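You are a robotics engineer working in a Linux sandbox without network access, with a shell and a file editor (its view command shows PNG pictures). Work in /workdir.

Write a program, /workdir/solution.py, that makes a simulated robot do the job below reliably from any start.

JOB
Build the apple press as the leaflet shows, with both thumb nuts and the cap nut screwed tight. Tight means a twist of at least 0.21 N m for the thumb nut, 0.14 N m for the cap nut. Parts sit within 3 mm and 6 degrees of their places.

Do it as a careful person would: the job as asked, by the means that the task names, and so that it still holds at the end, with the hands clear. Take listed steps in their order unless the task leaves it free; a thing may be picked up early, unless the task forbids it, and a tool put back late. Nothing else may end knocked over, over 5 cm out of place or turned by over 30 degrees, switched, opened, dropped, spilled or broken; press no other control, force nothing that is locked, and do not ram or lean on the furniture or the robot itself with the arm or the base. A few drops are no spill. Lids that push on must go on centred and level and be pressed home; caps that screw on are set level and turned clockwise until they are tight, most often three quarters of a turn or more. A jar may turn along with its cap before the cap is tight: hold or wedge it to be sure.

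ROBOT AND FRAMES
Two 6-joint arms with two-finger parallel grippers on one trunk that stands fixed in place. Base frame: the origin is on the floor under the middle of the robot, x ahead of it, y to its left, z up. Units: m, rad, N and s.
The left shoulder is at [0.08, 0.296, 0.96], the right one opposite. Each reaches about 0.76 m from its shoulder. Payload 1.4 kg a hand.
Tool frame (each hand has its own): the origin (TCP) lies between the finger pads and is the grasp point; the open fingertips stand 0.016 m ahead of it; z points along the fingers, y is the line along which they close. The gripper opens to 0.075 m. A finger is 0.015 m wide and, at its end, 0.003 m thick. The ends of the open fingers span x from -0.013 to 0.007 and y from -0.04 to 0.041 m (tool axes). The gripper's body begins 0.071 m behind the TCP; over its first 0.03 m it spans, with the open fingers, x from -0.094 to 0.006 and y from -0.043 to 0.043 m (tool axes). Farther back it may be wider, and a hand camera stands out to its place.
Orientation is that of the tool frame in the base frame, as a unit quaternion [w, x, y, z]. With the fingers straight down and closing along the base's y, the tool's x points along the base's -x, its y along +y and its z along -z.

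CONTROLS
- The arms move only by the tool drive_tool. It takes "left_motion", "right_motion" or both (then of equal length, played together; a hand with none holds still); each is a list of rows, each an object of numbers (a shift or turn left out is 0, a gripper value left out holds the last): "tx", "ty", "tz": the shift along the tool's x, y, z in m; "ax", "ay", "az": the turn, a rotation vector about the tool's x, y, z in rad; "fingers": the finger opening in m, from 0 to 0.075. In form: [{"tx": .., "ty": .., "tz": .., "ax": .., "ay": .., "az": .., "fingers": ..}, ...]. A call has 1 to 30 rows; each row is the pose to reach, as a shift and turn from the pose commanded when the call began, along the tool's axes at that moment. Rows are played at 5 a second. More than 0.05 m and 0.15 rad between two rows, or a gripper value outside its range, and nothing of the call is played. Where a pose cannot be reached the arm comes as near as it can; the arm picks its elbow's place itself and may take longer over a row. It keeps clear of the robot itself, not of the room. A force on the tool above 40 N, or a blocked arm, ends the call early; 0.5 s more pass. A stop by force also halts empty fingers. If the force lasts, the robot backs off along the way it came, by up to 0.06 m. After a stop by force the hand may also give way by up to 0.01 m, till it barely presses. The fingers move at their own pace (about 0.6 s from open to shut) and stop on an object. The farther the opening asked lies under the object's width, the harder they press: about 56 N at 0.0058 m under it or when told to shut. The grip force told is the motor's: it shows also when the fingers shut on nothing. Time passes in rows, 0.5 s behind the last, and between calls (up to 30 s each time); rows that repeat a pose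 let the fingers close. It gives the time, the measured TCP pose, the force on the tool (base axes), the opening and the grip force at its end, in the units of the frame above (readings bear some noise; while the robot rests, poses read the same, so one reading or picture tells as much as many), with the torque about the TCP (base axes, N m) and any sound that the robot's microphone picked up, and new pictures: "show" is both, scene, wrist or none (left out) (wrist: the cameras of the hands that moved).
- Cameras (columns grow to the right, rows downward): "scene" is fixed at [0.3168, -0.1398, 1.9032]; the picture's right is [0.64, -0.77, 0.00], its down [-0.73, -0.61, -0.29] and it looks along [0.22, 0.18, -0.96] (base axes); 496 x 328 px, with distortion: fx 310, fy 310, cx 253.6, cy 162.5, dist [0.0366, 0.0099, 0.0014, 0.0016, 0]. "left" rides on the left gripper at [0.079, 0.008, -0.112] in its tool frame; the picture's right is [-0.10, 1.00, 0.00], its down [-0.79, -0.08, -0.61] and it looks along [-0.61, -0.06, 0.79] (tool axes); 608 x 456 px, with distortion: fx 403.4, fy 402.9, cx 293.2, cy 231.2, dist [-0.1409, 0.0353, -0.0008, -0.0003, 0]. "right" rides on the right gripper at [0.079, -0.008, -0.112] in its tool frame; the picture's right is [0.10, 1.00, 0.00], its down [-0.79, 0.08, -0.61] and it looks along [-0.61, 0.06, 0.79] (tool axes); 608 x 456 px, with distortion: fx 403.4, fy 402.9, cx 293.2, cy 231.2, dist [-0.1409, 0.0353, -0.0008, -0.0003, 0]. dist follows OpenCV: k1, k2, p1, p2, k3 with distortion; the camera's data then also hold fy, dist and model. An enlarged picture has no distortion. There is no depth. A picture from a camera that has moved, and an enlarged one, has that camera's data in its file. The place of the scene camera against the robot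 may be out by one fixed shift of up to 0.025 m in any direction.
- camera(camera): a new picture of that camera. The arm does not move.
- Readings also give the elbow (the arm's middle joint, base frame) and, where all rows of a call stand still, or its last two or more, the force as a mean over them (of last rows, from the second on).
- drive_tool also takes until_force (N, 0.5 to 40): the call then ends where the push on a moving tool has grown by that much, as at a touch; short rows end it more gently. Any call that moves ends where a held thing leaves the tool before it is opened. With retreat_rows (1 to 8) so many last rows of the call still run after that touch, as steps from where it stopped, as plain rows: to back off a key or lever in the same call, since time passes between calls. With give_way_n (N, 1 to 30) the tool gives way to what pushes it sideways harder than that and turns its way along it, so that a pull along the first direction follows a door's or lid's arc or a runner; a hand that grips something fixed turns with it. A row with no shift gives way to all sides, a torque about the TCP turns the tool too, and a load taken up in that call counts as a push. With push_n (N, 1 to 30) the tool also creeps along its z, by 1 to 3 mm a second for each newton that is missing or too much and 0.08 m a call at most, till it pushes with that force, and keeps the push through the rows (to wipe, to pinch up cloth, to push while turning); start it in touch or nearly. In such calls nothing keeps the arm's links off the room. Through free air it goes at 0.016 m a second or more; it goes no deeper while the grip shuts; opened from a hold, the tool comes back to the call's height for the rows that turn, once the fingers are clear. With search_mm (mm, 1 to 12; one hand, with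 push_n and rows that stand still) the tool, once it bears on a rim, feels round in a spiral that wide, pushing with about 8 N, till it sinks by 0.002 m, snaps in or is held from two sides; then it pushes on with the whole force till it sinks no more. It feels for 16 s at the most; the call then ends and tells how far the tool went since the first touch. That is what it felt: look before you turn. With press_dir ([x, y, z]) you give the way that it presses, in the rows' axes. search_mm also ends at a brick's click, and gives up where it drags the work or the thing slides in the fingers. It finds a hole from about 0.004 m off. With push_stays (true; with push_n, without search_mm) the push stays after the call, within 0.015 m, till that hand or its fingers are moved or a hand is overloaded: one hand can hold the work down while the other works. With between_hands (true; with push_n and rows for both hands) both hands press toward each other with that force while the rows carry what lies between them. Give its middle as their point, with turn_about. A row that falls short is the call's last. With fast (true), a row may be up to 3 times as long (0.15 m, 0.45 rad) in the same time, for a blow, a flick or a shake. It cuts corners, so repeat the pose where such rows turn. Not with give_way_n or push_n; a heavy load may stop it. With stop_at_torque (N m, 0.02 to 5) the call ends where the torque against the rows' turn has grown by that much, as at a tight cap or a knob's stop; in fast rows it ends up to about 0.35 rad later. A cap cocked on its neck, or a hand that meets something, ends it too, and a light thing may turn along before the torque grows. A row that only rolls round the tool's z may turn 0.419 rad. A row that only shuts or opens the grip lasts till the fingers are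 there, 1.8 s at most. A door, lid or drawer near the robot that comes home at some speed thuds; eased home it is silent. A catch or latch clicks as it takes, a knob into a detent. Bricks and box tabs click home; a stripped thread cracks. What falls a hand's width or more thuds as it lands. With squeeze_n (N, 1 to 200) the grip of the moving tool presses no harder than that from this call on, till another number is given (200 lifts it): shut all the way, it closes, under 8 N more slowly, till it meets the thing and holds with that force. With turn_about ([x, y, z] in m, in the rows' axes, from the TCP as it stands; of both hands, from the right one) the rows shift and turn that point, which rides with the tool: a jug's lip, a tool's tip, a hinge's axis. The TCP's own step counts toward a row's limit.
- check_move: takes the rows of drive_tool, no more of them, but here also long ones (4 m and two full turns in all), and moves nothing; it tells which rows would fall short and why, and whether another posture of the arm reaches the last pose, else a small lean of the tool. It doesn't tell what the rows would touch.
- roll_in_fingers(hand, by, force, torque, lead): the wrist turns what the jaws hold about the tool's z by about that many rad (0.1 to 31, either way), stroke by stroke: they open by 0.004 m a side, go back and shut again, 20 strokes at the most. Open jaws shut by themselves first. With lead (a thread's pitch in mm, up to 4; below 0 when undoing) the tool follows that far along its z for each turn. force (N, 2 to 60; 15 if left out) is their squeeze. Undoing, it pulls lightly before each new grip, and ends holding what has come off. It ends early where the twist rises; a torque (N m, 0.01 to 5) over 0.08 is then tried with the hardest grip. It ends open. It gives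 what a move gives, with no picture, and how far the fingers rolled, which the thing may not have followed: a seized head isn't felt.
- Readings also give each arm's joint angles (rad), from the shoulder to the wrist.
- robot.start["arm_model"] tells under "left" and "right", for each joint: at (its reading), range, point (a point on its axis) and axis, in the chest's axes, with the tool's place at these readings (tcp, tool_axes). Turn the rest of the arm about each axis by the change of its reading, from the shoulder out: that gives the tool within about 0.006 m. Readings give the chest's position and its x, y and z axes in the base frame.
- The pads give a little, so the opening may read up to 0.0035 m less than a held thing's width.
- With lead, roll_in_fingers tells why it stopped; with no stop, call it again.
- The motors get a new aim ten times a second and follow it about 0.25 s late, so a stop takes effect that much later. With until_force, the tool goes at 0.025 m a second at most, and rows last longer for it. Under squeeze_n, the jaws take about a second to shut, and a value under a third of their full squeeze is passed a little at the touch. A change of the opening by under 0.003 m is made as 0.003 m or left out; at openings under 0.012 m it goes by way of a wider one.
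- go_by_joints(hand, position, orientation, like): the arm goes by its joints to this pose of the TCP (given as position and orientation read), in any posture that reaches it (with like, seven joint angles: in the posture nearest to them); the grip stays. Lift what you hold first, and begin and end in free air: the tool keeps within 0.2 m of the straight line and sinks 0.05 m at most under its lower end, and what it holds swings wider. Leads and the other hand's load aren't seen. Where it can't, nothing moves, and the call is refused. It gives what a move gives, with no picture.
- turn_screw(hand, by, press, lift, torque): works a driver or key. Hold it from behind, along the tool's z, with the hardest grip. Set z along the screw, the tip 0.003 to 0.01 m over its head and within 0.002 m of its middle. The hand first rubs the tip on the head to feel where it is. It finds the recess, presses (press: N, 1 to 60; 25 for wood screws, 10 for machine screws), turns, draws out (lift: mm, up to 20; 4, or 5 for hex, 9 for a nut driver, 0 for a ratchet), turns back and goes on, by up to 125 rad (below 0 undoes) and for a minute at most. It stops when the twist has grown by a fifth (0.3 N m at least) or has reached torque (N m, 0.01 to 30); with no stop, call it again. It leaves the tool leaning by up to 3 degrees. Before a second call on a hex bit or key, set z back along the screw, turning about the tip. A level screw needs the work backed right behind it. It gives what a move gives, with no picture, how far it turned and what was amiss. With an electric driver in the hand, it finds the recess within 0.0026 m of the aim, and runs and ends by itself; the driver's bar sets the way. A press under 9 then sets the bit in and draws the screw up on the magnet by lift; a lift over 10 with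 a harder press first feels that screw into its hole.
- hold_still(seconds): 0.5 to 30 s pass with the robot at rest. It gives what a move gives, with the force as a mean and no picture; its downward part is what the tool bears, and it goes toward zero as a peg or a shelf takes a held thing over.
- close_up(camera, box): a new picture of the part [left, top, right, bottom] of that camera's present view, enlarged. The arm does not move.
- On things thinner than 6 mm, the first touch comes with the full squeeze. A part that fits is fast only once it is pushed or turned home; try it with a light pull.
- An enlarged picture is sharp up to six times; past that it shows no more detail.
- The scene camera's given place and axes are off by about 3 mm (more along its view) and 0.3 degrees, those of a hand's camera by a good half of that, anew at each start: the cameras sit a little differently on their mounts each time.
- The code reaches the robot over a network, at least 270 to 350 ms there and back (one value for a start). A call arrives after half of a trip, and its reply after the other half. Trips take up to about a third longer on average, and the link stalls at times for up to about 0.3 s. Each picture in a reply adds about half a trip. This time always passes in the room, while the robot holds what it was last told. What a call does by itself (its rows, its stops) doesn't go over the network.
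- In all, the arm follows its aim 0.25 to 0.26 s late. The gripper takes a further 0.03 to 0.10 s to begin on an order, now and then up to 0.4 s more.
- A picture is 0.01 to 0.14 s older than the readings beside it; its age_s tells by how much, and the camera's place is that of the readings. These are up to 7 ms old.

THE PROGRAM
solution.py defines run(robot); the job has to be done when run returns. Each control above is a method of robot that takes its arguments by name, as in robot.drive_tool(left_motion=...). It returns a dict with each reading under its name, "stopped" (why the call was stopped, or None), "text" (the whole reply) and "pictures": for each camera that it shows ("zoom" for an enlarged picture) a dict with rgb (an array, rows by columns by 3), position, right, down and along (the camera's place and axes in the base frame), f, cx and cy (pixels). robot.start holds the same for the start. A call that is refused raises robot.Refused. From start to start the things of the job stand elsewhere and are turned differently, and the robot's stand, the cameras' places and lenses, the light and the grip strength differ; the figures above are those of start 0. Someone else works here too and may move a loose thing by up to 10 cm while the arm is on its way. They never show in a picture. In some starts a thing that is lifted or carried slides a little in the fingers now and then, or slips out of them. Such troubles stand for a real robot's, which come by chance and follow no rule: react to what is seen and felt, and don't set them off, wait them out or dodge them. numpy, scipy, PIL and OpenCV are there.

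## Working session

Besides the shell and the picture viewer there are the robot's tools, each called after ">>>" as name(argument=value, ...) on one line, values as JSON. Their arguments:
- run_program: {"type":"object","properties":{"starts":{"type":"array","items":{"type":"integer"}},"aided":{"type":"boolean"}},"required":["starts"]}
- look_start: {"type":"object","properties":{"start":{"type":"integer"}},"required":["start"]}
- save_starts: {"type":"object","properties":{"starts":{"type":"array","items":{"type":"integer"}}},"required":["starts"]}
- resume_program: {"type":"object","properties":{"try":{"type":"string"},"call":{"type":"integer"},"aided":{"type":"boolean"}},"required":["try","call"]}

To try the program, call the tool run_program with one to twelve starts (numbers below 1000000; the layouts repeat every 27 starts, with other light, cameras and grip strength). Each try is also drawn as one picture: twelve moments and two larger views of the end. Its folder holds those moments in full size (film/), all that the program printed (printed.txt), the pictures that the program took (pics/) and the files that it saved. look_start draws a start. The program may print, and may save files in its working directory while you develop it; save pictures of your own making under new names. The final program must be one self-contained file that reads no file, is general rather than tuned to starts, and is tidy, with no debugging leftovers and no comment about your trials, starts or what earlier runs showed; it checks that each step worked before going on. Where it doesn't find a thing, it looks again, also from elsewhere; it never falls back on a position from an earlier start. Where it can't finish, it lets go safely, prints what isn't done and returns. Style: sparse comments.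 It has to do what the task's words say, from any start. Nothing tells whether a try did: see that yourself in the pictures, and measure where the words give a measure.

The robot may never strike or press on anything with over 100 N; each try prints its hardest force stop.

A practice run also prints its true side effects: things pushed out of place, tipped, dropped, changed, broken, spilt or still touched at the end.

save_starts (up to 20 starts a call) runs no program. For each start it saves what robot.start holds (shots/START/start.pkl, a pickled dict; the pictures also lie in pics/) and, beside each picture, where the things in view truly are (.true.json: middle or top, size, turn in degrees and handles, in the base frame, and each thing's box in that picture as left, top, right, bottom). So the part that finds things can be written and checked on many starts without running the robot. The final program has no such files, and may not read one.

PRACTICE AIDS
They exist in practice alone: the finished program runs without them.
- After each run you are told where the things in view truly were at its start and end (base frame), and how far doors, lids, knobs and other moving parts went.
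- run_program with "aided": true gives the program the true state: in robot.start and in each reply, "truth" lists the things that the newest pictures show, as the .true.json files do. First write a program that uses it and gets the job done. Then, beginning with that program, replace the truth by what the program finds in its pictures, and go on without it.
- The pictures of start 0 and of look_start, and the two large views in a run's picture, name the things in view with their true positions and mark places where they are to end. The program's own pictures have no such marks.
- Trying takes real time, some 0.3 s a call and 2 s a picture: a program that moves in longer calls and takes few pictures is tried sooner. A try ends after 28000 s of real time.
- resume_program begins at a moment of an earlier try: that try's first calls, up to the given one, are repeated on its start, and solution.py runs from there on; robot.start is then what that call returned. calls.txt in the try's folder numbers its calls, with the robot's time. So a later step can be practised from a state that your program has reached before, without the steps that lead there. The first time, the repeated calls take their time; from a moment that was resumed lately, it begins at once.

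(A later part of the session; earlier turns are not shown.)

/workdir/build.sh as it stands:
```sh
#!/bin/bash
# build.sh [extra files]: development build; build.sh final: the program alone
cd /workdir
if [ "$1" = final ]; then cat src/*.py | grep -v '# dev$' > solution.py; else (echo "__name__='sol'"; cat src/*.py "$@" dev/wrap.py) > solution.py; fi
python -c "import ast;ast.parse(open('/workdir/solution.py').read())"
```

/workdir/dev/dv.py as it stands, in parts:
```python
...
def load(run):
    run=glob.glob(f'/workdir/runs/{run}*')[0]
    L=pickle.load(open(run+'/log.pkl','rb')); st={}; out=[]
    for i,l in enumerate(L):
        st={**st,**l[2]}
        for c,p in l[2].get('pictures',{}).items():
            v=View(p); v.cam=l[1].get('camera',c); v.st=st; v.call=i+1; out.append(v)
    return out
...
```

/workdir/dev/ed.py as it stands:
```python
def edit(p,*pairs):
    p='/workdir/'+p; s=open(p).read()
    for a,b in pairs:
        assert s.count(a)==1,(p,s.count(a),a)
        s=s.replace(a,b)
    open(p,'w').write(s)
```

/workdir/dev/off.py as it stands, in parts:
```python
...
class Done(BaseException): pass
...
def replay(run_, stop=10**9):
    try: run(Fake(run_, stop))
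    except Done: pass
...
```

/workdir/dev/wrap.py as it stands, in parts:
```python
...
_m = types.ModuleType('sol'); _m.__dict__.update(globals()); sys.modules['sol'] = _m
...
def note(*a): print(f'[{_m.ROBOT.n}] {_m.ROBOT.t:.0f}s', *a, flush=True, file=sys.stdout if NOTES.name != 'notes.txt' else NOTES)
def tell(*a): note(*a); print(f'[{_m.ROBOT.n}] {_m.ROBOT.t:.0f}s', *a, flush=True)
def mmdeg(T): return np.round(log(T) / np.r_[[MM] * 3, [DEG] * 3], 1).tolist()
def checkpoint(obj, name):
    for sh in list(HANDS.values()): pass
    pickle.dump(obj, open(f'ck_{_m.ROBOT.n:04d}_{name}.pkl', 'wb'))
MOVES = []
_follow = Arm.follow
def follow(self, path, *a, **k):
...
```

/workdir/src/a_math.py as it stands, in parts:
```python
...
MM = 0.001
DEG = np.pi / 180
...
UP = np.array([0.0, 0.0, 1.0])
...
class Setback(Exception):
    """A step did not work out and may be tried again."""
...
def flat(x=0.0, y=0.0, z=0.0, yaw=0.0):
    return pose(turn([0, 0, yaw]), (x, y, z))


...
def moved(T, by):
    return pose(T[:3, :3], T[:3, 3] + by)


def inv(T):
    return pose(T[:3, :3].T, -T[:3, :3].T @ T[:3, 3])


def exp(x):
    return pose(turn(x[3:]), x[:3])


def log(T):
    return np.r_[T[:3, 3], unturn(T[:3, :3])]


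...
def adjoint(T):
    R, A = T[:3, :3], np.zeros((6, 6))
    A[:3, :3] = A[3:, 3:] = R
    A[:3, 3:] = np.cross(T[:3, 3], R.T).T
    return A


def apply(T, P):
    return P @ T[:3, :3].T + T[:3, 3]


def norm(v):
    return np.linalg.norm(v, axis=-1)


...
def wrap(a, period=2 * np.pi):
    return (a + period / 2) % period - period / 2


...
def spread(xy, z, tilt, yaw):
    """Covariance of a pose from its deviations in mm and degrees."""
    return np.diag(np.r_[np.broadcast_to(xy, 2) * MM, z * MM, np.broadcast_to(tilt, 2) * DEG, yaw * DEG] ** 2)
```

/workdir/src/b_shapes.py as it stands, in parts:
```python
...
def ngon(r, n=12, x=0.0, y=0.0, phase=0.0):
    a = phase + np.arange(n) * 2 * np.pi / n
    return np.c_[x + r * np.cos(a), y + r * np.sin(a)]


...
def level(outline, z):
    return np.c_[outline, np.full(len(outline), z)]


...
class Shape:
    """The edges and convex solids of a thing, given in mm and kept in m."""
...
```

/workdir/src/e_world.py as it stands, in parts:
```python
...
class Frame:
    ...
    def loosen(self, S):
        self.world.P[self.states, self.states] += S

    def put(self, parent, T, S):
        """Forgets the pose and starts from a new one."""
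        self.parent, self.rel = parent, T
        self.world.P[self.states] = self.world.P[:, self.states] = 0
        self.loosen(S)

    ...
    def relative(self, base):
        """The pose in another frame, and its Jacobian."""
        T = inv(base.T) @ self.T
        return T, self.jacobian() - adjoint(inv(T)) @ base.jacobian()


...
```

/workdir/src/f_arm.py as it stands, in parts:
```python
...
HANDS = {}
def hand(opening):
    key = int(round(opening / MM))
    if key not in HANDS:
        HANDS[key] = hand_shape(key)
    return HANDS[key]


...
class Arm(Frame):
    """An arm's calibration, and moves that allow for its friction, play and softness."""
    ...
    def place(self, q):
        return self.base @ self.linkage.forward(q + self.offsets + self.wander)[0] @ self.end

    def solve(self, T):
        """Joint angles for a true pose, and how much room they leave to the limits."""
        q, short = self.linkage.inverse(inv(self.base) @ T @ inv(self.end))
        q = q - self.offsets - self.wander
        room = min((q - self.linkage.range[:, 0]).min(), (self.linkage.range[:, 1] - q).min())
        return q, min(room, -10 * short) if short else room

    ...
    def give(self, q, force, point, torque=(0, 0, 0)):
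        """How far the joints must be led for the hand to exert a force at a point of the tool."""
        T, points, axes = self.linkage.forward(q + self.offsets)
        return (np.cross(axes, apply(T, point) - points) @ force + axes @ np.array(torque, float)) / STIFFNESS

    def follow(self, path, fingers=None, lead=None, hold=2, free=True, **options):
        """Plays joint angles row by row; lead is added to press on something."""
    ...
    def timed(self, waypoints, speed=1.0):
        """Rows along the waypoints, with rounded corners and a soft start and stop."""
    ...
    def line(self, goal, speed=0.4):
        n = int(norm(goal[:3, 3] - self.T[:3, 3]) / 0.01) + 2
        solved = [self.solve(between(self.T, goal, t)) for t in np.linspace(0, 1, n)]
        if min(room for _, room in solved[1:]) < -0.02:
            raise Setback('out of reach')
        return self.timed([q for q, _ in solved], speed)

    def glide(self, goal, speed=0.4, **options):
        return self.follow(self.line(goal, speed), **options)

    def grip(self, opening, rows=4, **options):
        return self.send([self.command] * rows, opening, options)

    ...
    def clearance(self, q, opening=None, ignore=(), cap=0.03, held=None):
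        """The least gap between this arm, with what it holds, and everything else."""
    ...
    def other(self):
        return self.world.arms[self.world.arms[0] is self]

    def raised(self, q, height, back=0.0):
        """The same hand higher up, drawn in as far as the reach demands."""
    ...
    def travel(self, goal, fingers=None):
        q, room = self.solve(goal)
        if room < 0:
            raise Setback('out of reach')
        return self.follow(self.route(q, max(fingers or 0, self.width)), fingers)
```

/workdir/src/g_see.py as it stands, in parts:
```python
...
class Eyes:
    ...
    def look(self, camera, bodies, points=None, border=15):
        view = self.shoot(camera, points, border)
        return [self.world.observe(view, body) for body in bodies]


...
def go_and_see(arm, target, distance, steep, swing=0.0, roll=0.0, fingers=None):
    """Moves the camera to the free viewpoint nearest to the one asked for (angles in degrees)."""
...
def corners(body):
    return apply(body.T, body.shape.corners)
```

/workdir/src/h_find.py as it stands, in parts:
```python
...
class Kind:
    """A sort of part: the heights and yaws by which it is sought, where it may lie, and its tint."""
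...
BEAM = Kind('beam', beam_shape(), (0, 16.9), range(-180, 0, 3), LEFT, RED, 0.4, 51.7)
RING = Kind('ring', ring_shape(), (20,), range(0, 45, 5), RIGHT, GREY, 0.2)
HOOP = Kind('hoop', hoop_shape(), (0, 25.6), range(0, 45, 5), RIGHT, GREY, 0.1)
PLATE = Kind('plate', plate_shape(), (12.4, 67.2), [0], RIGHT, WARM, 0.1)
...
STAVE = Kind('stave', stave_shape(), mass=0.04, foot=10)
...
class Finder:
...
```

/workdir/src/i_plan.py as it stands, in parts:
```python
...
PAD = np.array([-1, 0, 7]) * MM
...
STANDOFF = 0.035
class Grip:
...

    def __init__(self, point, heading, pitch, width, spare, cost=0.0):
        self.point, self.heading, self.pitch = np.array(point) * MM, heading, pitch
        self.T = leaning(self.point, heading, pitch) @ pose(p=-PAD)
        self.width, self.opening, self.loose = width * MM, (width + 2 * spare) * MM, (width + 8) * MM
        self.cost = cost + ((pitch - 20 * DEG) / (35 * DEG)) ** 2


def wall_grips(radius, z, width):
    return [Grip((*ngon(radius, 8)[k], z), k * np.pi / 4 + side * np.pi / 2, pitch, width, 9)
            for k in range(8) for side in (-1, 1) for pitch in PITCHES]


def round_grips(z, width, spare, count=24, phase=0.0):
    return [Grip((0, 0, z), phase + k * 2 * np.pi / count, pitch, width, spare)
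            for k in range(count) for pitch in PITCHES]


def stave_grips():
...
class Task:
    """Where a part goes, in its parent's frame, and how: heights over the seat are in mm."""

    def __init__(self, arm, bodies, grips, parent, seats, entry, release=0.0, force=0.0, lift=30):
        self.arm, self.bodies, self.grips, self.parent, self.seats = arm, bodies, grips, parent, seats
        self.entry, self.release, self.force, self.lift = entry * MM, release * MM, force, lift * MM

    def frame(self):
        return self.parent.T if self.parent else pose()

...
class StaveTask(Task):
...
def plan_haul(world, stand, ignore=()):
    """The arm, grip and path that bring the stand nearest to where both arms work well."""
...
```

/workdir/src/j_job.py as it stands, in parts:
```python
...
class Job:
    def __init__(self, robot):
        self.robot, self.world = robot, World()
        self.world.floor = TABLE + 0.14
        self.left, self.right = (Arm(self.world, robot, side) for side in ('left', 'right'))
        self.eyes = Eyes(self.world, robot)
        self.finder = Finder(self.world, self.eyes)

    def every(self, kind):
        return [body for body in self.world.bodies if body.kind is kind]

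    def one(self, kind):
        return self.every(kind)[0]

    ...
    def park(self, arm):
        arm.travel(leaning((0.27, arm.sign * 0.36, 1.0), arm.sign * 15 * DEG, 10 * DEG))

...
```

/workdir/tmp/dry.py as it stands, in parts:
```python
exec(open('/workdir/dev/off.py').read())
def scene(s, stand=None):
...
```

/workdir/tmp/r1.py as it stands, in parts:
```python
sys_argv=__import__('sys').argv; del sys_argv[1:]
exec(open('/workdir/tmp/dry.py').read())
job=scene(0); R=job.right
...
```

```bash
cd /workdir && git init -q 2>/dev/null; cat > .gitignore <<'E'
runs
shots
tmp/*.png
start0
*.pkl
E
git mv src/j_job.py src/k_job.py 2>/dev/null || mv src/j_job.py src/k_job.py
cat > src/j_handle.py <<'E'


# ---------------------------------------------------------------- handling

class Moved(Setback):
    def __init__(self, body):
        super().__init__(f'the {body.name} is not where it was')
        self.body = body


class Handler:
    """Picks parts up and sets them in, guided by the cameras."""

    def __init__(self, world, eyes):
        self.world, self.eyes = world, eyes

    def confirm(self, arm, body):
        bodies = [body.parent, body] if body.parent else [body]
        if self.eyes.look(arm.camera, bodies, corners(body), 30)[-1].quality < 0.58:
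            raise Moved(body)

    def reach(self, arm, body, grip):
        arm.travel(moved(body.T @ grip.T, STANDOFF * UP), grip.opening)
        self.confirm(arm, body)
        if norm((body.T @ grip.T - arm.T)[:2, 3]) > 2 * MM:
            arm.glide(moved(body.T @ grip.T, 0.8 * STANDOFF * UP))
            self.confirm(arm, body)
        arm.glide(body.T @ grip.T, 0.25)
        note('reach miss', mmdeg(inv(body.T @ grip.T) @ arm.T))  # dev
        if norm((body.T @ grip.T - arm.T)[:3, 3]) > 4 * MM:
            arm.glide(moved(arm.T, STANDOFF * UP))
            raise Setback(f'the fingers met something at the {body.name}')

    def close(self, arm, grip, squeeze=200):
        reply = arm.grip(0, 1, squeeze_n=squeeze)
        note('closed', round(arm.width / MM, 1), 'of', grip.width / MM, reply[arm.side + '_grasp_force'])  # dev
        return abs(arm.width - grip.width + 1.5 * MM) < 3.5 * MM

    def take(self, arm, body, grip, lift):
        self.reach(arm, body, grip)
        G = flat(*grip.point, grip.heading)
        pads = inv(grip.T) @ G
        askew = log(inv(arm.T @ pads) @ body.T @ G)
        if not self.close(arm, grip):
            arm.grip(grip.opening)
            arm.glide(moved(arm.T, STANDOFF * UP))
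            raise Moved(body)
        A = adjoint(G)
        body.put(arm, pads @ exp(askew * [1, 0, 1, 0, 1, grip.round]) @ inv(G),
                 A @ spread((1.5, 0.5), 1.5, (2, 3), 2) @ A.T)
        arm.held, arm.slide = body, A @ spread((1, 0.1), 1, (0.5, 1.5), 0.5) @ A.T
        arm.glide(moved(arm.T, lift * UP))

    def error(self, task, body, seat):
        """The part's offset from its seat, in the seat's frame."""
        return log(inv(task.frame() @ seat) @ body.T)

    def aim(self, task, body, seat, height):
        return task.frame() @ flat(z=height) @ seat @ inv(body.rel)

    def watch(self, task, body, seat, cameras):
        around = apply(task.frame() @ seat, level(ngon(0.03, 8), 0))
        for camera in cameras:
            self.eyes.look(camera, task.marks + [body], np.vstack([corners(body), around]), 25)
        T, A = body.relative(task.parent)
        note('  error', mmdeg(inv(seat) @ T), 'sd', np.sqrt(np.diag(A @ self.world.P @ A.T)) / np.r_[[MM] * 3, [DEG] * 3])  # dev

    def lower(self, task, body, seat, height, force, speed=0.1):
        arm = task.arm
        path = arm.line(self.aim(task, body, seat, height), speed)
        path = np.vstack([path, path[-1:]])
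        reply = arm.push(path, np.outer(np.linspace(0, 1, len(path) + 1)[1:] ** 2, -force * UP), body.rel[:3, 3])
        note('  lowered to', round(height / MM, 1), force, mmdeg(exp(self.error(task, body, seat))), reply[arm.side + '_contact_force'])  # dev
        return self.error(task, body, seat)[2]

    def enter(self, task, body, seat):
        arm = task.arm
        cameras = [arm.camera, arm.other.camera]
        arm.travel(self.aim(task, body, seat, task.entry + 0.016))
        body.loosen(arm.slide)
        self.watch(task, body, seat, cameras)
        for _ in range(6):
            arm.glide(self.aim(task, body, seat, task.entry + 0.004), 0.2)
            self.watch(task, body, seat, cameras)
            if self.lower(task, body, seat, task.entry - 0.006, 2.5) < task.entry - 0.003:
                return
            body.loosen(arm.slide / 4)
            self.watch(task, body, seat, cameras)
            arm.glide(self.aim(task, body, seat, task.entry + 0.012), 0.2)
        raise Setback(f'the {body.name} does not go in')

    def let_go(self, task, body, grip, seat):
        arm = task.arm
        arm.relax()
        arm.held = None
        body.put(task.parent, seat, task.play)
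        arm.grip(grip.loose, 2)
        arm.glide(moved(arm.T, (task.entry - task.release + 0.015) * UP), 0.25)

    def fit(self, task):
        body, grip, seat = task.plan()
        note('plan', body.name, f'cost {task.cost:.1f} pitch {grip.pitch / DEG:.0f} width {grip.width / MM}', grip.point)  # dev
        self.take(task.arm, body, grip, task.lift)
        self.enter(task, body, seat)
        self.lower(task, body, seat, task.release, task.force, 0.2)
        self.let_go(task, body, grip, seat)
        self.watch(task, body, seat, [task.arm.camera, task.arm.other.camera])
        return body

    def haul(self, stand, arm, grip, poses):
        self.reach(arm, stand, grip)
        if self.close(arm, grip):
            shift = arm.T[:3, 3] - (poses[0] @ grip.T)[:3, 3]
            path = arm.timed([arm.solve(moved(T @ grip.T, shift))[0] for T in poses], 0.3)
            path = np.vstack([[arm.angles] * 2, path, path[-1:]])
            way = (poses[-1] @ grip.T - poses[0] @ grip.T)[:3, 3]
            reply = arm.push(path, np.outer(np.minimum(np.arange(1, len(path) + 1) / 3, 1), 20 * way / norm(way)), PAD)
            note('hauled', mmdeg(inv(poses[-1] @ grip.T) @ arm.T), reply[arm.side + '_contact_force'])  # dev
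            arm.relax()
            stand.put(None, moved(poses[-1], (arm.T - poses[-1] @ grip.T)[:3, 3] * [1, 1, 0]), spread(8, 0.3, 0.05, 5))
        arm.grip(grip.opening, 2)
        arm.glide(moved(arm.T, STANDOFF * UP))
        self.eyes.look(arm.camera, [stand])
E
python - <<'E'
exec(open('/workdir/dev/ed.py').read())
edit('src/f_arm.py',
("""    def grip(self, opening, rows=4, **options):
""","""    def push(self, path, forces, point, **options):
        lead = [self.give(q, force, point) for q, force in zip(path, forces)]
        return self.follow(path, lead=lead, free=False, **options)

    def relax(self):
        self.drive = np.zeros(6)
        return self.follow([self.angles], hold=1, free=False)

    def grip(self, opening, rows=4, **options):
"""))
edit('src/i_plan.py',
("def __init__(self, point, heading, pitch, width, spare, cost=0.0):","def __init__(self, point, heading, pitch, width, spare, cost=0.0, round=False):"),
("        self.point, self.heading, self.pitch = np.array(point) * MM, heading, pitch\n","        self.point, self.heading, self.pitch, self.round = np.array(point) * MM, heading, pitch, round\n"),
("pitch, width, spare)\n            for k in range(count)","pitch, width, spare, round=True)\n            for k in range(count)"),
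("def __init__(self, arm, bodies, grips, parent, seats, entry, release=0.0, force=0.0, lift=30):\n",
 "def __init__(self, arm, bodies, grips, parent, seats, entry, release=0.0, force=0.0, lift=30, marks=(),\n                 play=spread(0.6, 1, 1, 1)):\n"),
("        self.entry, self.release, self.force, self.lift = entry * MM, release * MM, force, lift * MM\n",
 "        self.entry, self.release, self.force, self.lift = entry * MM, release * MM, force, lift * MM\n        self.marks, self.play = list(marks) + [parent], play\n"))
s=open('/workdir/src/k_job.py').read().rstrip('\n')
s=s.replace("""        self.finder = Finder(self.world, self.eyes)
""","""        self.finder, self.handler = Finder(self.world, self.eyes), Handler(self.world, self.eyes)
        self.progress = 0
""")
s+='''

    def draw_stand_near(self):
        plan = plan_haul(self.world, self.stand)
        if plan:
            self.park(plan[0].other)
            self.handler.haul(self.stand, *plan)

    def observe_from(self, arm, height):
        go_and_see(arm, self.stand.T[:3, 3] + height * UP, 0.42, 50, -22 * arm.sign)
        self.eyes.look(arm.camera, [self.stand], corners(self.stand))

    def fit_ring(self):
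        self.observe_from(self.left, 0.06)
        self.handler.fit(Task(self.right, self.every(RING), wall_grips(57.15, 19, 20.8), self.stand, eight(39.8), 21.4, 13))

    def fit_stave(self):
        ring, staves = self.one(RING), self.every(STAVE)
        placed = [stave for stave in staves if stave.parent is ring]
        pockets = [P @ flat(57.15 * MM) for P in eight(3)]
        pockets = [P for P in pockets if all(norm((P - stave.rel)[:2, 3]) > 0.02 for stave in placed)]
        P = max(pockets, key=lambda P: norm(((ring.T @ P)[:3, 3] - self.left.linkage.foot)[:2]))
        if not placed:
            self.observe_from(self.right, 0.08)
        ring.loosen(spread(0.3, 0.05, 0.05, 0.2))
        self.handler.fit(StaveTask(self.left, [stave for stave in staves if stave not in placed], stave_grips(), ring,
                                   [P, P @ flat(yaw=np.pi)], 16.8, force=10, marks=[self.stand]))

    def fit_hoop(self):
        self.observe_from(self.left, 0.15)
        self.handler.fit(Task(self.right, self.every(HOOP), wall_grips(62.75, 25.2, 2.8), self.one(RING), eight(97.5), 15.5, 1,
                              force=8, marks=[self.stand] + self.every(STAVE)))

    def fit_plate(self):
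        seats = [flat(z=61.2 * MM, yaw=k * np.pi / 12) for k in range(24)]
        self.handler.fit(Task(self.right, self.every(PLATE), round_grips(62, 26.3, 9), self.stand, seats, 102, 12,
                              marks=self.every(HOOP)))

    def fit_beam(self):
        self.observe_from(self.right, 0.2)
        self.handler.fit(Task(self.left, self.every(BEAM), round_grips(34, 15.8, 9), self.stand, eight(185)[::4], 27,
                              force=8, lift=45, marks=self.every(HOOP)))

    def steps(self):
        return ([('look', self.look_around), ('stand', self.draw_stand_near), ('ring', self.fit_ring)]
                + [(f'stave{k + 1}', self.fit_stave) for k in range(8)]
                + [('hoop', self.fit_hoop), ('plate', self.fit_plate), ('beam', self.fit_beam)])


def eight(z):
    return [flat(z=z * MM, yaw=k * np.pi / 4) for k in range(8)]
'''
open('/workdir/src/k_job.py','w').write(s)
edit('dev/wrap.py',
("""    for sh in list(HANDS.values()): pass
""",""),
("MOVES = []\n","""_NAMED = {k: v for k, v in globals().items() if isinstance(v, Kind)}
def _named(k): return _NAMED[k]
def _shape(k): return hand(k * MM) if isinstance(k, int) else _NAMED[k].shape
_m._named, _m._shape = _named, _shape
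Kind.__reduce__ = lambda self: (_named, ([k for k, v in _NAMED.items() if v is self][0],))
Shape.__reduce__ = lambda self: (_shape, (([k for k, v in _NAMED.items() if v.shape is self] + [k for k, v in HANDS.items() if v is self])[0],))
MOVES = []
"""))
E
cat > dev/steps.py <<'E'


def run(robot):
    if 'arm_model' in robot.start and not RESUME:
        job = Job(robot)
    else:
        job = pickle.load(open(RESUME, 'rb'))
        robot.n = int(RESUME.split('ck_')[1][:4])
    for name, step in job.steps()[job.progress:]:
        tell('STEP', name)
        step()
        job.progress += 1
        checkpoint(job, name)
        if name == UNTIL:
            break
E
cat > go.sh <<'E'
#!/bin/bash
# go.sh UNTIL [RUN STEPNAME]: development build that stops after a step, optionally resuming after one
cd /workdir
if [ -n "$2" ]; then CK=$(ls /workdir/runs/$2*/ck_*_$3.pkl | head -1); echo $CK; else CK=""; fi
echo -e "\nUNTIL = '$1'\nRESUME = '$CK'" > tmp/cfg.py
./build.sh tmp/cfg.py dev/steps.py $4
E
chmod +x go.sh; ./go.sh stave1; git add -A >/dev/null; git commit -qm "execution layer draft"
```

```text
bash: git: command not found
bash: git: command not found
```

>>> run_program(starts=[3,0], aided=true)

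```text
start 3: the program crashed; ended at 100 s after 48 calls; force stops 0; side effects: none; picture: runs/018_start3/film.png
truly, at the start (base frame, m): press stand middle [0.612, 0.012, 0.846], turned -94.0 degrees; socket ring middle [0.707, -0.209, 0.75], turned -93.0 degrees; oak stave middle [0.428, 0.347, 0.805], turned -91.0 degrees; oak stave middle [0.498, 0.346, 0.805], turned -91.0 degrees; oak stave middle [0.427, 0.297, 0.805], turned -91.0 degrees; oak stave middle [0.497, 0.296, 0.805], turned -91.0 degrees; oak stave middle [0.496, 0.246, 0.805], turned -91.0 degrees; oak stave middle [0.426, 0.247, 0.805], turned -91.0 degrees; oak stave middle [0.425, 0.197, 0.805], turned -91.0 degrees; oak stave middle [0.495, 0.196, 0.805], turned -91.0 degrees; basket hoop middle [0.715, -0.399, 0.753], turned -78.0 degrees; pressing plate middle [0.42, -0.14, 0.774], turned -97.0 degrees; press beam middle [0.612, 0.325, 0.808], turned -92.0 degrees; hand wheel middle [0.438, -0.34, 0.747], turned -70.0 degrees; thumb nut middle [0.568, -0.198, 0.748], turned -73.0 degrees; thumb nut middle [0.553, -0.286, 0.748], turned -76.0 degrees
truly, at the end (base frame, m): press stand middle [0.502, 0.002, 0.846], turned -93.0 degrees; socket ring middle [0.687, -0.137, 0.75], turned -92.0 degrees; oak stave middle [0.428, 0.347, 0.805], turned -91.0 degrees; oak stave middle [0.498, 0.346, 0.805], turned -91.0 degrees; oak stave middle [0.427, 0.297, 0.805], turned -91.0 degrees; oak stave middle [0.497, 0.296, 0.805], turned -91.0 degrees; oak stave middle [0.496, 0.246, 0.805], turned -91.0 degrees; oak stave middle [0.426, 0.247, 0.805], turned -91.0 degrees; oak stave middle [0.425, 0.197, 0.805], turned -91.0 degrees; oak stave middle [0.495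, 0.196, 0.805], turned -91.0 degrees; basket hoop middle [0.715, -0.399, 0.753], turned -78.0 degrees; pressing plate middle [0.42, -0.14, 0.774], turned -97.0 degrees; press beam middle [0.612, 0.325, 0.808], turned -92.0 degrees; hand wheel middle [0.438, -0.34, 0.747], turned -70.0 degrees; thumb nut middle [0.568, -0.198, 0.748], turned -73.0 degrees; thumb nut middle [0.553, -0.286, 0.748], turned -76.0 degrees
[0] 0s STEP look
[32] 58s STEP stand
[44] 88s STEP ring
Traceback (most recent call last):
  File "solution.py", line 1732, in run
    _run(_m.ROBOT)
    ~~~~^^^^^^^^^^
  File "solution.py", line 1668, in run
    step()
    ~~~~^^
  File "solution.py", line 1618, in fit_ring
    self.handler.fit(Task(self.right, self.every(RING), wall_grips(57.15, 19, 20.8), self.stand, eight(39.8), 21.4, 13))
    ~~~~~~~~~~~~~~~~^^^^^^^^^^^^^^^^^^^^^^^^^^^^^^^^^^^^^^^^^^^^^^^^^^^^^^^^^^^^^^^^^^^^^^^^^^^^^^^^^^^^^^^^^^^^^^^^^^^^
  File "solution.py", line 1513, in fit
    self.take(task.arm, body, grip, task.lift)
    ~~~~~~~~~^^^^^^^^^^^^^^^^^^^^^^^^^^^^^^^^^
  File "solution.py", line 1450, in take
    self.reach(arm, body, grip)
    ~~~~~~~~~~^^^^^^^^^^^^^^^^^
  File "solution.py", line 1434, in reach
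    self.confirm(arm, body)
    ~~~~~~~~~~~~^^^^^^^^^^^
  File "solution.py", line 1430, in confirm
    raise Moved(body)
sol.Moved: the ring is not where it was

start 0: the program crashed; ended at 109 s after 53 calls; force stops 0; side effects: ap ring is still touched; picture: runs/018_start0/film.png
truly, at the start (base frame, m): press stand middle [0.566, 0.017, 0.846], turned -90.0 degrees; socket ring middle [0.656, -0.206, 0.75], turned -86.0 degrees; oak stave middle [0.45, 0.342, 0.805], turned -102.0 degrees; oak stave middle [0.518, 0.328, 0.805], turned -102.0 degrees; oak stave middle [0.44, 0.293, 0.805], turned -102.0 degrees; oak stave middle [0.508, 0.279, 0.805], turned -102.0 degrees; oak stave middle [0.498, 0.23, 0.805], turned -102.0 degrees; oak stave middle [0.43, 0.244, 0.805], turned -102.0 degrees; oak stave middle [0.42, 0.195, 0.805], turned -102.0 degrees; oak stave middle [0.488, 0.181, 0.805], turned -102.0 degrees; basket hoop middle [0.729, -0.4, 0.753], turned -85.0 degrees; pressing plate middle [0.449, -0.183, 0.774], turned -94.0 degrees; press beam middle [0.665, 0.283, 0.808], turned -116.0 degrees; hand wheel middle [0.438, -0.387, 0.747], turned -75.0 degrees; thumb nut middle [0.431, -0.091, 0.748], turned -86.0 degrees; thumb nut middle [0.533, -0.271, 0.748], turned -58.0 degrees
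truly, at the end (base frame, m): press stand middle [0.526, 0.019, 0.846], turned -95.0 degrees; socket ring middle [0.653, -0.206, 0.774], turned -86.0 degrees; oak stave middle [0.508, 0.279, 0.805], turned -102.0 degrees; oak stave middle [0.498, 0.23, 0.805], turned -102.0 degrees; oak stave middle [0.42, 0.195, 0.805], turned -102.0 degrees; oak stave middle [0.488, 0.181, 0.805], turned -102.0 degrees; basket hoop middle [0.729, -0.4, 0.753], turned -85.0 degrees; pressing plate middle [0.449, -0.183, 0.774], turned -94.0 degrees; press beam middle [0.665, 0.283, 0.808], turned -116.0 degrees; hand wheel middle [0.438, -0.387, 0.747], turned -75.0 degrees; thumb nut middle [0.431, -0.091, 0.748], turned -86.0 degrees; thumb nut middle [0.533, -0.271, 0.748], turned -58.0 degrees; cap nut middle [0.608, -0.367, 0.751], turned -69.0 degrees; stave rack middle [0.469, 0.262, 0.753], turned -102.0 degrees; stove leaflet middle [0.941, -0.24, 0.873], turned 90.0 degrees; beam rest middle [0.665, 0.283, 0.768], turned -116.0 degrees
[0] 0s STEP look
[34] 61s STEP stand
[44] 88s STEP ring
Traceback (most recent call last):
  File "solution.py", line 1732, in run
    _run(_m.ROBOT)
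    ~~~~^^^^^^^^^^
  File "solution.py", line 1668, in run
    step()
    ~~~~^^
  File "solution.py", line 1618, in fit_ring
    self.handler.fit(Task(self.right, self.every(RING), wall_grips(57.15, 19, 20.8), self.stand, eight(39.8), 21.4, 13))
    ~~~~~~~~~~~~~~~~^^^^^^^^^^^^^^^^^^^^^^^^^^^^^^^^^^^^^^^^^^^^^^^^^^^^^^^^^^^^^^^^^^^^^^^^^^^^^^^^^^^^^^^^^^^^^^^^^^^^
  File "solution.py", line 1514, in fit
    self.enter(task, body, seat)
    ~~~~~~~~~~^^^^^^^^^^^^^^^^^^
  File "solution.py", line 1489, in enter
    arm.travel(self.aim(task, body, seat, task.entry + 0.016))
    ~~~~~~~~~~^^^^^^^^^^^^^^^^^^^^^^^^^^^^^^^^^^^^^^^^^^^^^^^^
  File "solution.py", line 1018, in travel
    return self.follow(self.route(q, max(fingers or 0, self.width)), fingers)
                       ~~~~~~~~~~^^^^^^^^^^^^^^^^^^^^^^^^^^^^^^^^^^
  File "solution.py", line 1012, in route
    raise Setback('no free way')
sol.Setback: no free way
```

```bash
cd /workdir && rm .gitignore; tail -n 22 runs/018_start0/notes.txt; echo; tail -n 22 runs/018_start3/notes.txt; head -5 runs/018_start0/calls.txt | cut -c1-200
```

```text
[32] 61s   proposal plate 0.19 [ 0.432 -0.192]
[32] 61s   proposal plate 0.14 [ 0.424 -0.378]
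[33] 61s   check plate q=0.80 s=1.0 share=1.00 0.43
[33] 61s   see right f1077 plate: n=367 q=0.80 s=1.0 ok [0.0, -0.0, 0.2, 0.0, -0.1, -0.0] 0.14s
[33] 61s   proposal thumb nut 0.6 [ 0.422 -0.09 ]
[33] 61s   proposal thumb nut 0.26 [ 0.409 -0.107]
[33] 61s   proposal thumb nut 0.15 [ 0.511 -0.278]
[34] 61s   check thumb nut q=0.80 s=0.7 share=1.00 0.73
[34] 61s   see right f1564 thumb nut: n=156 q=0.80 s=0.7 ok [0.0, -0.0, 0.3, 0.0, 0.0, 0.0] 0.12s
[34] 61s STEP stand
[37] 74s   see left f403 stand: n=368 q=0.73 s=3.1 ok [-2.5, -0.1, -0.9, 0.1, 0.2, 0.1] 0.15s
[38] 77s reach miss [1.8, -0.4, 0.3, 0.2, 0.4, 0.1]
[39] 78s closed 26.8 of 27.0 55.7
[40] 82s hauled [-17.1, -10.2, 14.1, 2.5, -5.9, 1.9] [23.0, -3.6, 0.4]
[44] 88s   see left f403 stand: n=351 q=0.71 s=1.9 ok [2.9, 6.9, 1.0, 0.2, -0.0, -2.5] 0.24s
[44] 88s STEP ring
[46] 92s   see left f497 stand: n=401 q=0.76 s=5.4 ok [-4.4, 1.3, 0.5, -0.1, -0.1, 0.3] 0.04s
[46] 92s plan ring cost 1.9 pitch 32 width 20.8 [0.    0.057 0.019]
[48] 100s   see right f558 ring: n=449 q=0.78 s=4.6 ok [-0.8, -1.8, 1.0, 0.0, -0.2, -0.1] 0.10s
[50] 102s   see right f545 ring: n=509 q=0.79 s=4.4 ok [0.5, 1.2, 0.9, 0.1, -0.2, 0.1] 0.14s
[51] 105s reach miss [0.3, -0.4, -2.0, 0.2, 0.2, -0.0]
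[52] 106s closed 20.3 of 20.8 55.7

[30] 58s   see right f1120 wheel: n=532 q=0.76 s=0.3 ok [-0.0, 0.0, -0.1, -0.0, 0.0, -0.0] 0.16s
[30] 58s   proposal plate 0.41 [ 0.42  -0.138]
[30] 58s   proposal plate 0.14 [ 0.43  -0.328]
[30] 58s   proposal plate 0.12 [ 0.408 -0.15 ]
[31] 58s   check plate q=0.81 s=1.0 share=1.00 0.42
[31] 58s   see right f1012 plate: n=351 q=0.81 s=1.0 ok [-0.0, 0.0, 0.3, 0.0, -0.0, 0.0] 0.14s
[31] 58s   proposal cap nut 0.2 [ 0.474 -0.232]
[31] 58s   proposal cap nut 0.19 [ 0.463 -0.242]
[31] 58s   proposal cap nut 0.16 [ 0.421 -0.369]
[32] 58s   check cap nut q=0.74 s=0.4 share=1.00 -0.04
[32] 58s   see right f1720 cap nut: n=199 q=0.74 s=0.4 ok [-0.0, 0.0, -0.1, -0.0, 0.0, -0.0] 0.15s
[32] 58s STEP stand
[35] 70s   see left f403 stand: n=371 q=0.73 s=3.1 ok [-2.0, -1.0, -0.3, 0.1, 0.1, 0.1] 0.13s
[37] 73s   see left f403 stand: n=351 q=0.72 s=3.3 ok [0.6, -0.7, -0.6, -0.0, 0.0, -0.1] 0.04s
[38] 76s reach miss [-1.5, -0.0, -0.8, -0.1, -0.5, 0.0]
[39] 77s closed 27.0 of 27.0 56.7
[40] 83s hauled [-8.4, -6.6, 5.7, 1.7, -3.4, 2.2] [22.7, -2.9, -0.4]
[44] 88s   see left f403 stand: n=353 q=0.72 s=1.1 ok [4.0, 6.2, 0.4, 0.0, -0.0, -2.0] 0.23s
[44] 88s STEP ring
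[46] 93s   see left f500 stand: n=407 q=0.79 s=2.6 ok [-0.9, 0.5, 0.3, -0.1, -0.1, 0.2] 0.04s
[46] 93s plan ring cost 2.4 pitch 40 width 20.8 [0.    0.057 0.019]
[48] 99s   see right f556 ring: n=462 q=0.15 s=1.6 BAD [1.9, -0.5, -0.1, 0.1, 0.1, 0.0] 0.14s
1 0.4 s camera
2 1.4 s close_up
3 5.0 s drive_tool
4 5.3 s camera
5 9.3 s drive_tool
```

View /workdir/runs/018_start0/film.png

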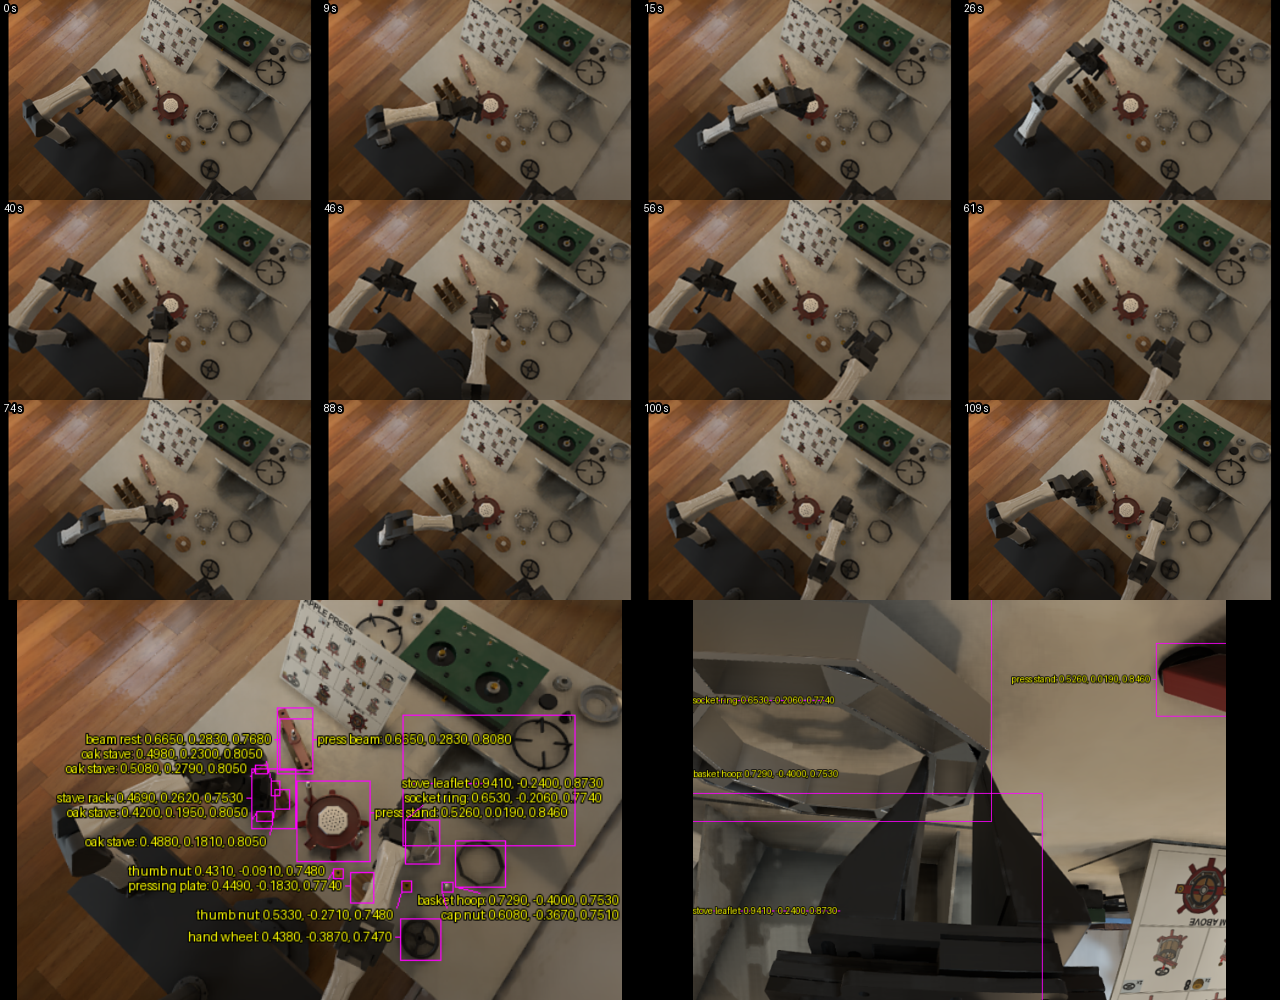

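```bash
cd /workdir && cat > tmp/r2.py <<'E'
exec(open('/workdir/dev/off.py').read())
import os; os.chdir('/workdir/tmp')
old=Arm.route
def route(self,goal,opening=None,margin=0.018):
    t=time.time()
    try: r=old(self,goal,opening,margin); print('route',time.time()-t); return r
    except Setback:
        print('FAIL',time.time()-t); start=self.angles
        print(self.place(start),self.place(goal),start,goal,self.clearance(start),self.clearance(goal))
        for h in (0.02,0.04,0.06,0.1,0.14,0.18,0.22):
            for nm,e in (('s',start),('g',goal)):
                q=self.raised(e,h); print(h,nm,self.place(q)[:3,3],round(self.clearance(q),4),[ (b.name,round(self.clearance(q,ignore=[c for c in self.world.bodies if c is not b]),3)) for b in self.world.bodies if self.clearance(q,ignore=[c for c in self.world.bodies if c is not b])<0.02][:4])
        raise Done()
Arm.route=route
with contextlib.redirect_stdout(io.StringIO()) as f: replay('018_start0')
print('\n'.join(l for l in f.getvalue().split('\n') if not l.startswith('[') or l.startswith('[[') or 'see' in l and 'stand' in l))
E
python tmp/r2.py
```

```text
[2] 0s   see scene f868 stand: n=586 q=0.75 s=1.4 ok [-0.0, 0.0, -15.2, -0.2, -0.3, 0.0] 0.22s
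route 0.28693652153015137
[4] 5s   see left f403 stand: n=351 q=0.77 s=1.7 ok [25.3, 18.8, 23.3, 3.0, -4.0, 0.8] 0.58s
route 0.1609945297241211
[6] 9s   see left f403 stand: n=388 q=0.77 s=2.4 ok [1.8, -2.1, 3.1, 0.1, -1.1, -0.5] 0.21s
route 0.20414328575134277
[8] 15s   see left f403 stand: n=397 q=0.76 s=3.1 ok [-0.0, 3.5, -0.5, 0.2, -0.5, -0.2] 0.21s
route 0.1953268051147461
[10] 20s   see left f403 stand: n=238 q=0.71 s=1.3 ok [-2.0, 0.8, -0.4, 0.0, 0.3, 0.1] 0.17s
route 0.09770679473876953
[13] 26s   see left f403 stand: n=422 q=0.77 s=3.5 ok [-2.8, 1.7, -0.6, 0.2, 0.2, 0.1] 0.15s
route 0.19360113143920898
route 0.22670674324035645
[17] 36s   see right f403 stand: n=351 q=0.79 s=1.9 ok [-11.6, 14.8, 6.1, 0.6, 0.1, 1.2] 0.47s
route 0.14492440223693848
[19] 40s   see right f403 stand: n=389 q=0.80 s=1.2 ok [3.6, -1.2, -1.6, 0.2, -0.5, -0.3] 0.22s
route 0.19708967208862305
[21] 46s   see right f403 stand: n=380 q=0.78 s=1.7 ok [1.4, 1.3, 0.1, 0.1, 0.1, 0.2] 0.19s
route 0.18678522109985352
[23] 51s   see right f403 stand: n=123 q=0.76 s=2.6 ok [-1.1, -3.7, -1.1, 0.0, -0.2, -0.1] 0.15s
route 0.08895492553710938
[31] 61s   see right f403 stand: n=402 q=0.78 s=0.8 ok [0.4, 0.3, -0.3, 0.0, -0.1, 0.0] 0.02s
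route 0.1649460792541504
route 0.4044976234436035
[37] 74s   see left f403 stand: n=368 q=0.73 s=3.1 ok [-2.5, -0.1, -0.9, 0.1, 0.2, 0.1] 0.17s
[44] 88s   see left f403 stand: n=351 q=0.71 s=1.9 ok [2.9, 6.9, 1.0, 0.2, -0.0, -2.5] 0.36s
route 0.1699967384338379
[46] 92s   see left f497 stand: n=401 q=0.76 s=5.4 ok [-4.4, 1.3, 0.5, -0.1, -0.1, 0.3] 0.02s
route 0.14635133743286133
FAIL 1.0195531845092773
[[-0.848 -0.073  0.524  0.637]
 [-0.066  0.997  0.033 -0.149]
 [-0.525 -0.007 -0.851  0.79 ]
 [ 0.     0.     0.     1.   ]] [[-0.643 -0.649  0.406  0.486]
 [-0.549  0.761  0.346  0.056]
 [-0.534 -0.    -0.845  0.843]
 [ 0.     0.     0.     1.   ]] [-0.272  1.182  0.783  0.614  1.457 -0.146] [-0.686  0.876  1.155  0.525  1.579  0.036] 0.023549720124738438 0.014079704269924359
0.02 s [ 0.637 -0.149  0.81 ] 0.03 []
0.02 g [0.486 0.056 0.863] 0.0172 [('stand', np.float64(0.017))]
0.04 s [ 0.637 -0.149  0.83 ] 0.03 []
0.04 g [0.486 0.056 0.883] 0.023 []
0.06 s [ 0.637 -0.149  0.85 ] 0.03 []
0.06 g [0.486 0.056 0.903] 0.0226 []
0.1 s [ 0.618 -0.154  0.89 ] 0.03 []
0.1 g [0.486 0.056 0.943] 0.0139 [('stand', np.float64(0.014)), ('rack', np.float64(0.014)), ('beam', np.float64(0.014)), ('ring', np.float64(0.014))]
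0.14 s [ 0.598 -0.159  0.93 ] 0.03 []
0.14 g [0.471 0.043 0.983] 0.0087 [('stand', np.float64(0.009)), ('rack', np.float64(0.009)), ('beam', np.float64(0.009)), ('ring', np.float64(0.009))]
0.18 s [ 0.579 -0.164  0.97 ] 0.03 []
0.18 g [0.456 0.031 1.023] 0.015 [('stand', np.float64(0.015)), ('rack', np.float64(0.015)), ('beam', np.float64(0.015)), ('ring', np.float64(0.015))]
0.22 s [ 0.56  -0.169  1.01 ] 0.03 []
0.22 g [0.44  0.018 1.063] 0.03 []
```

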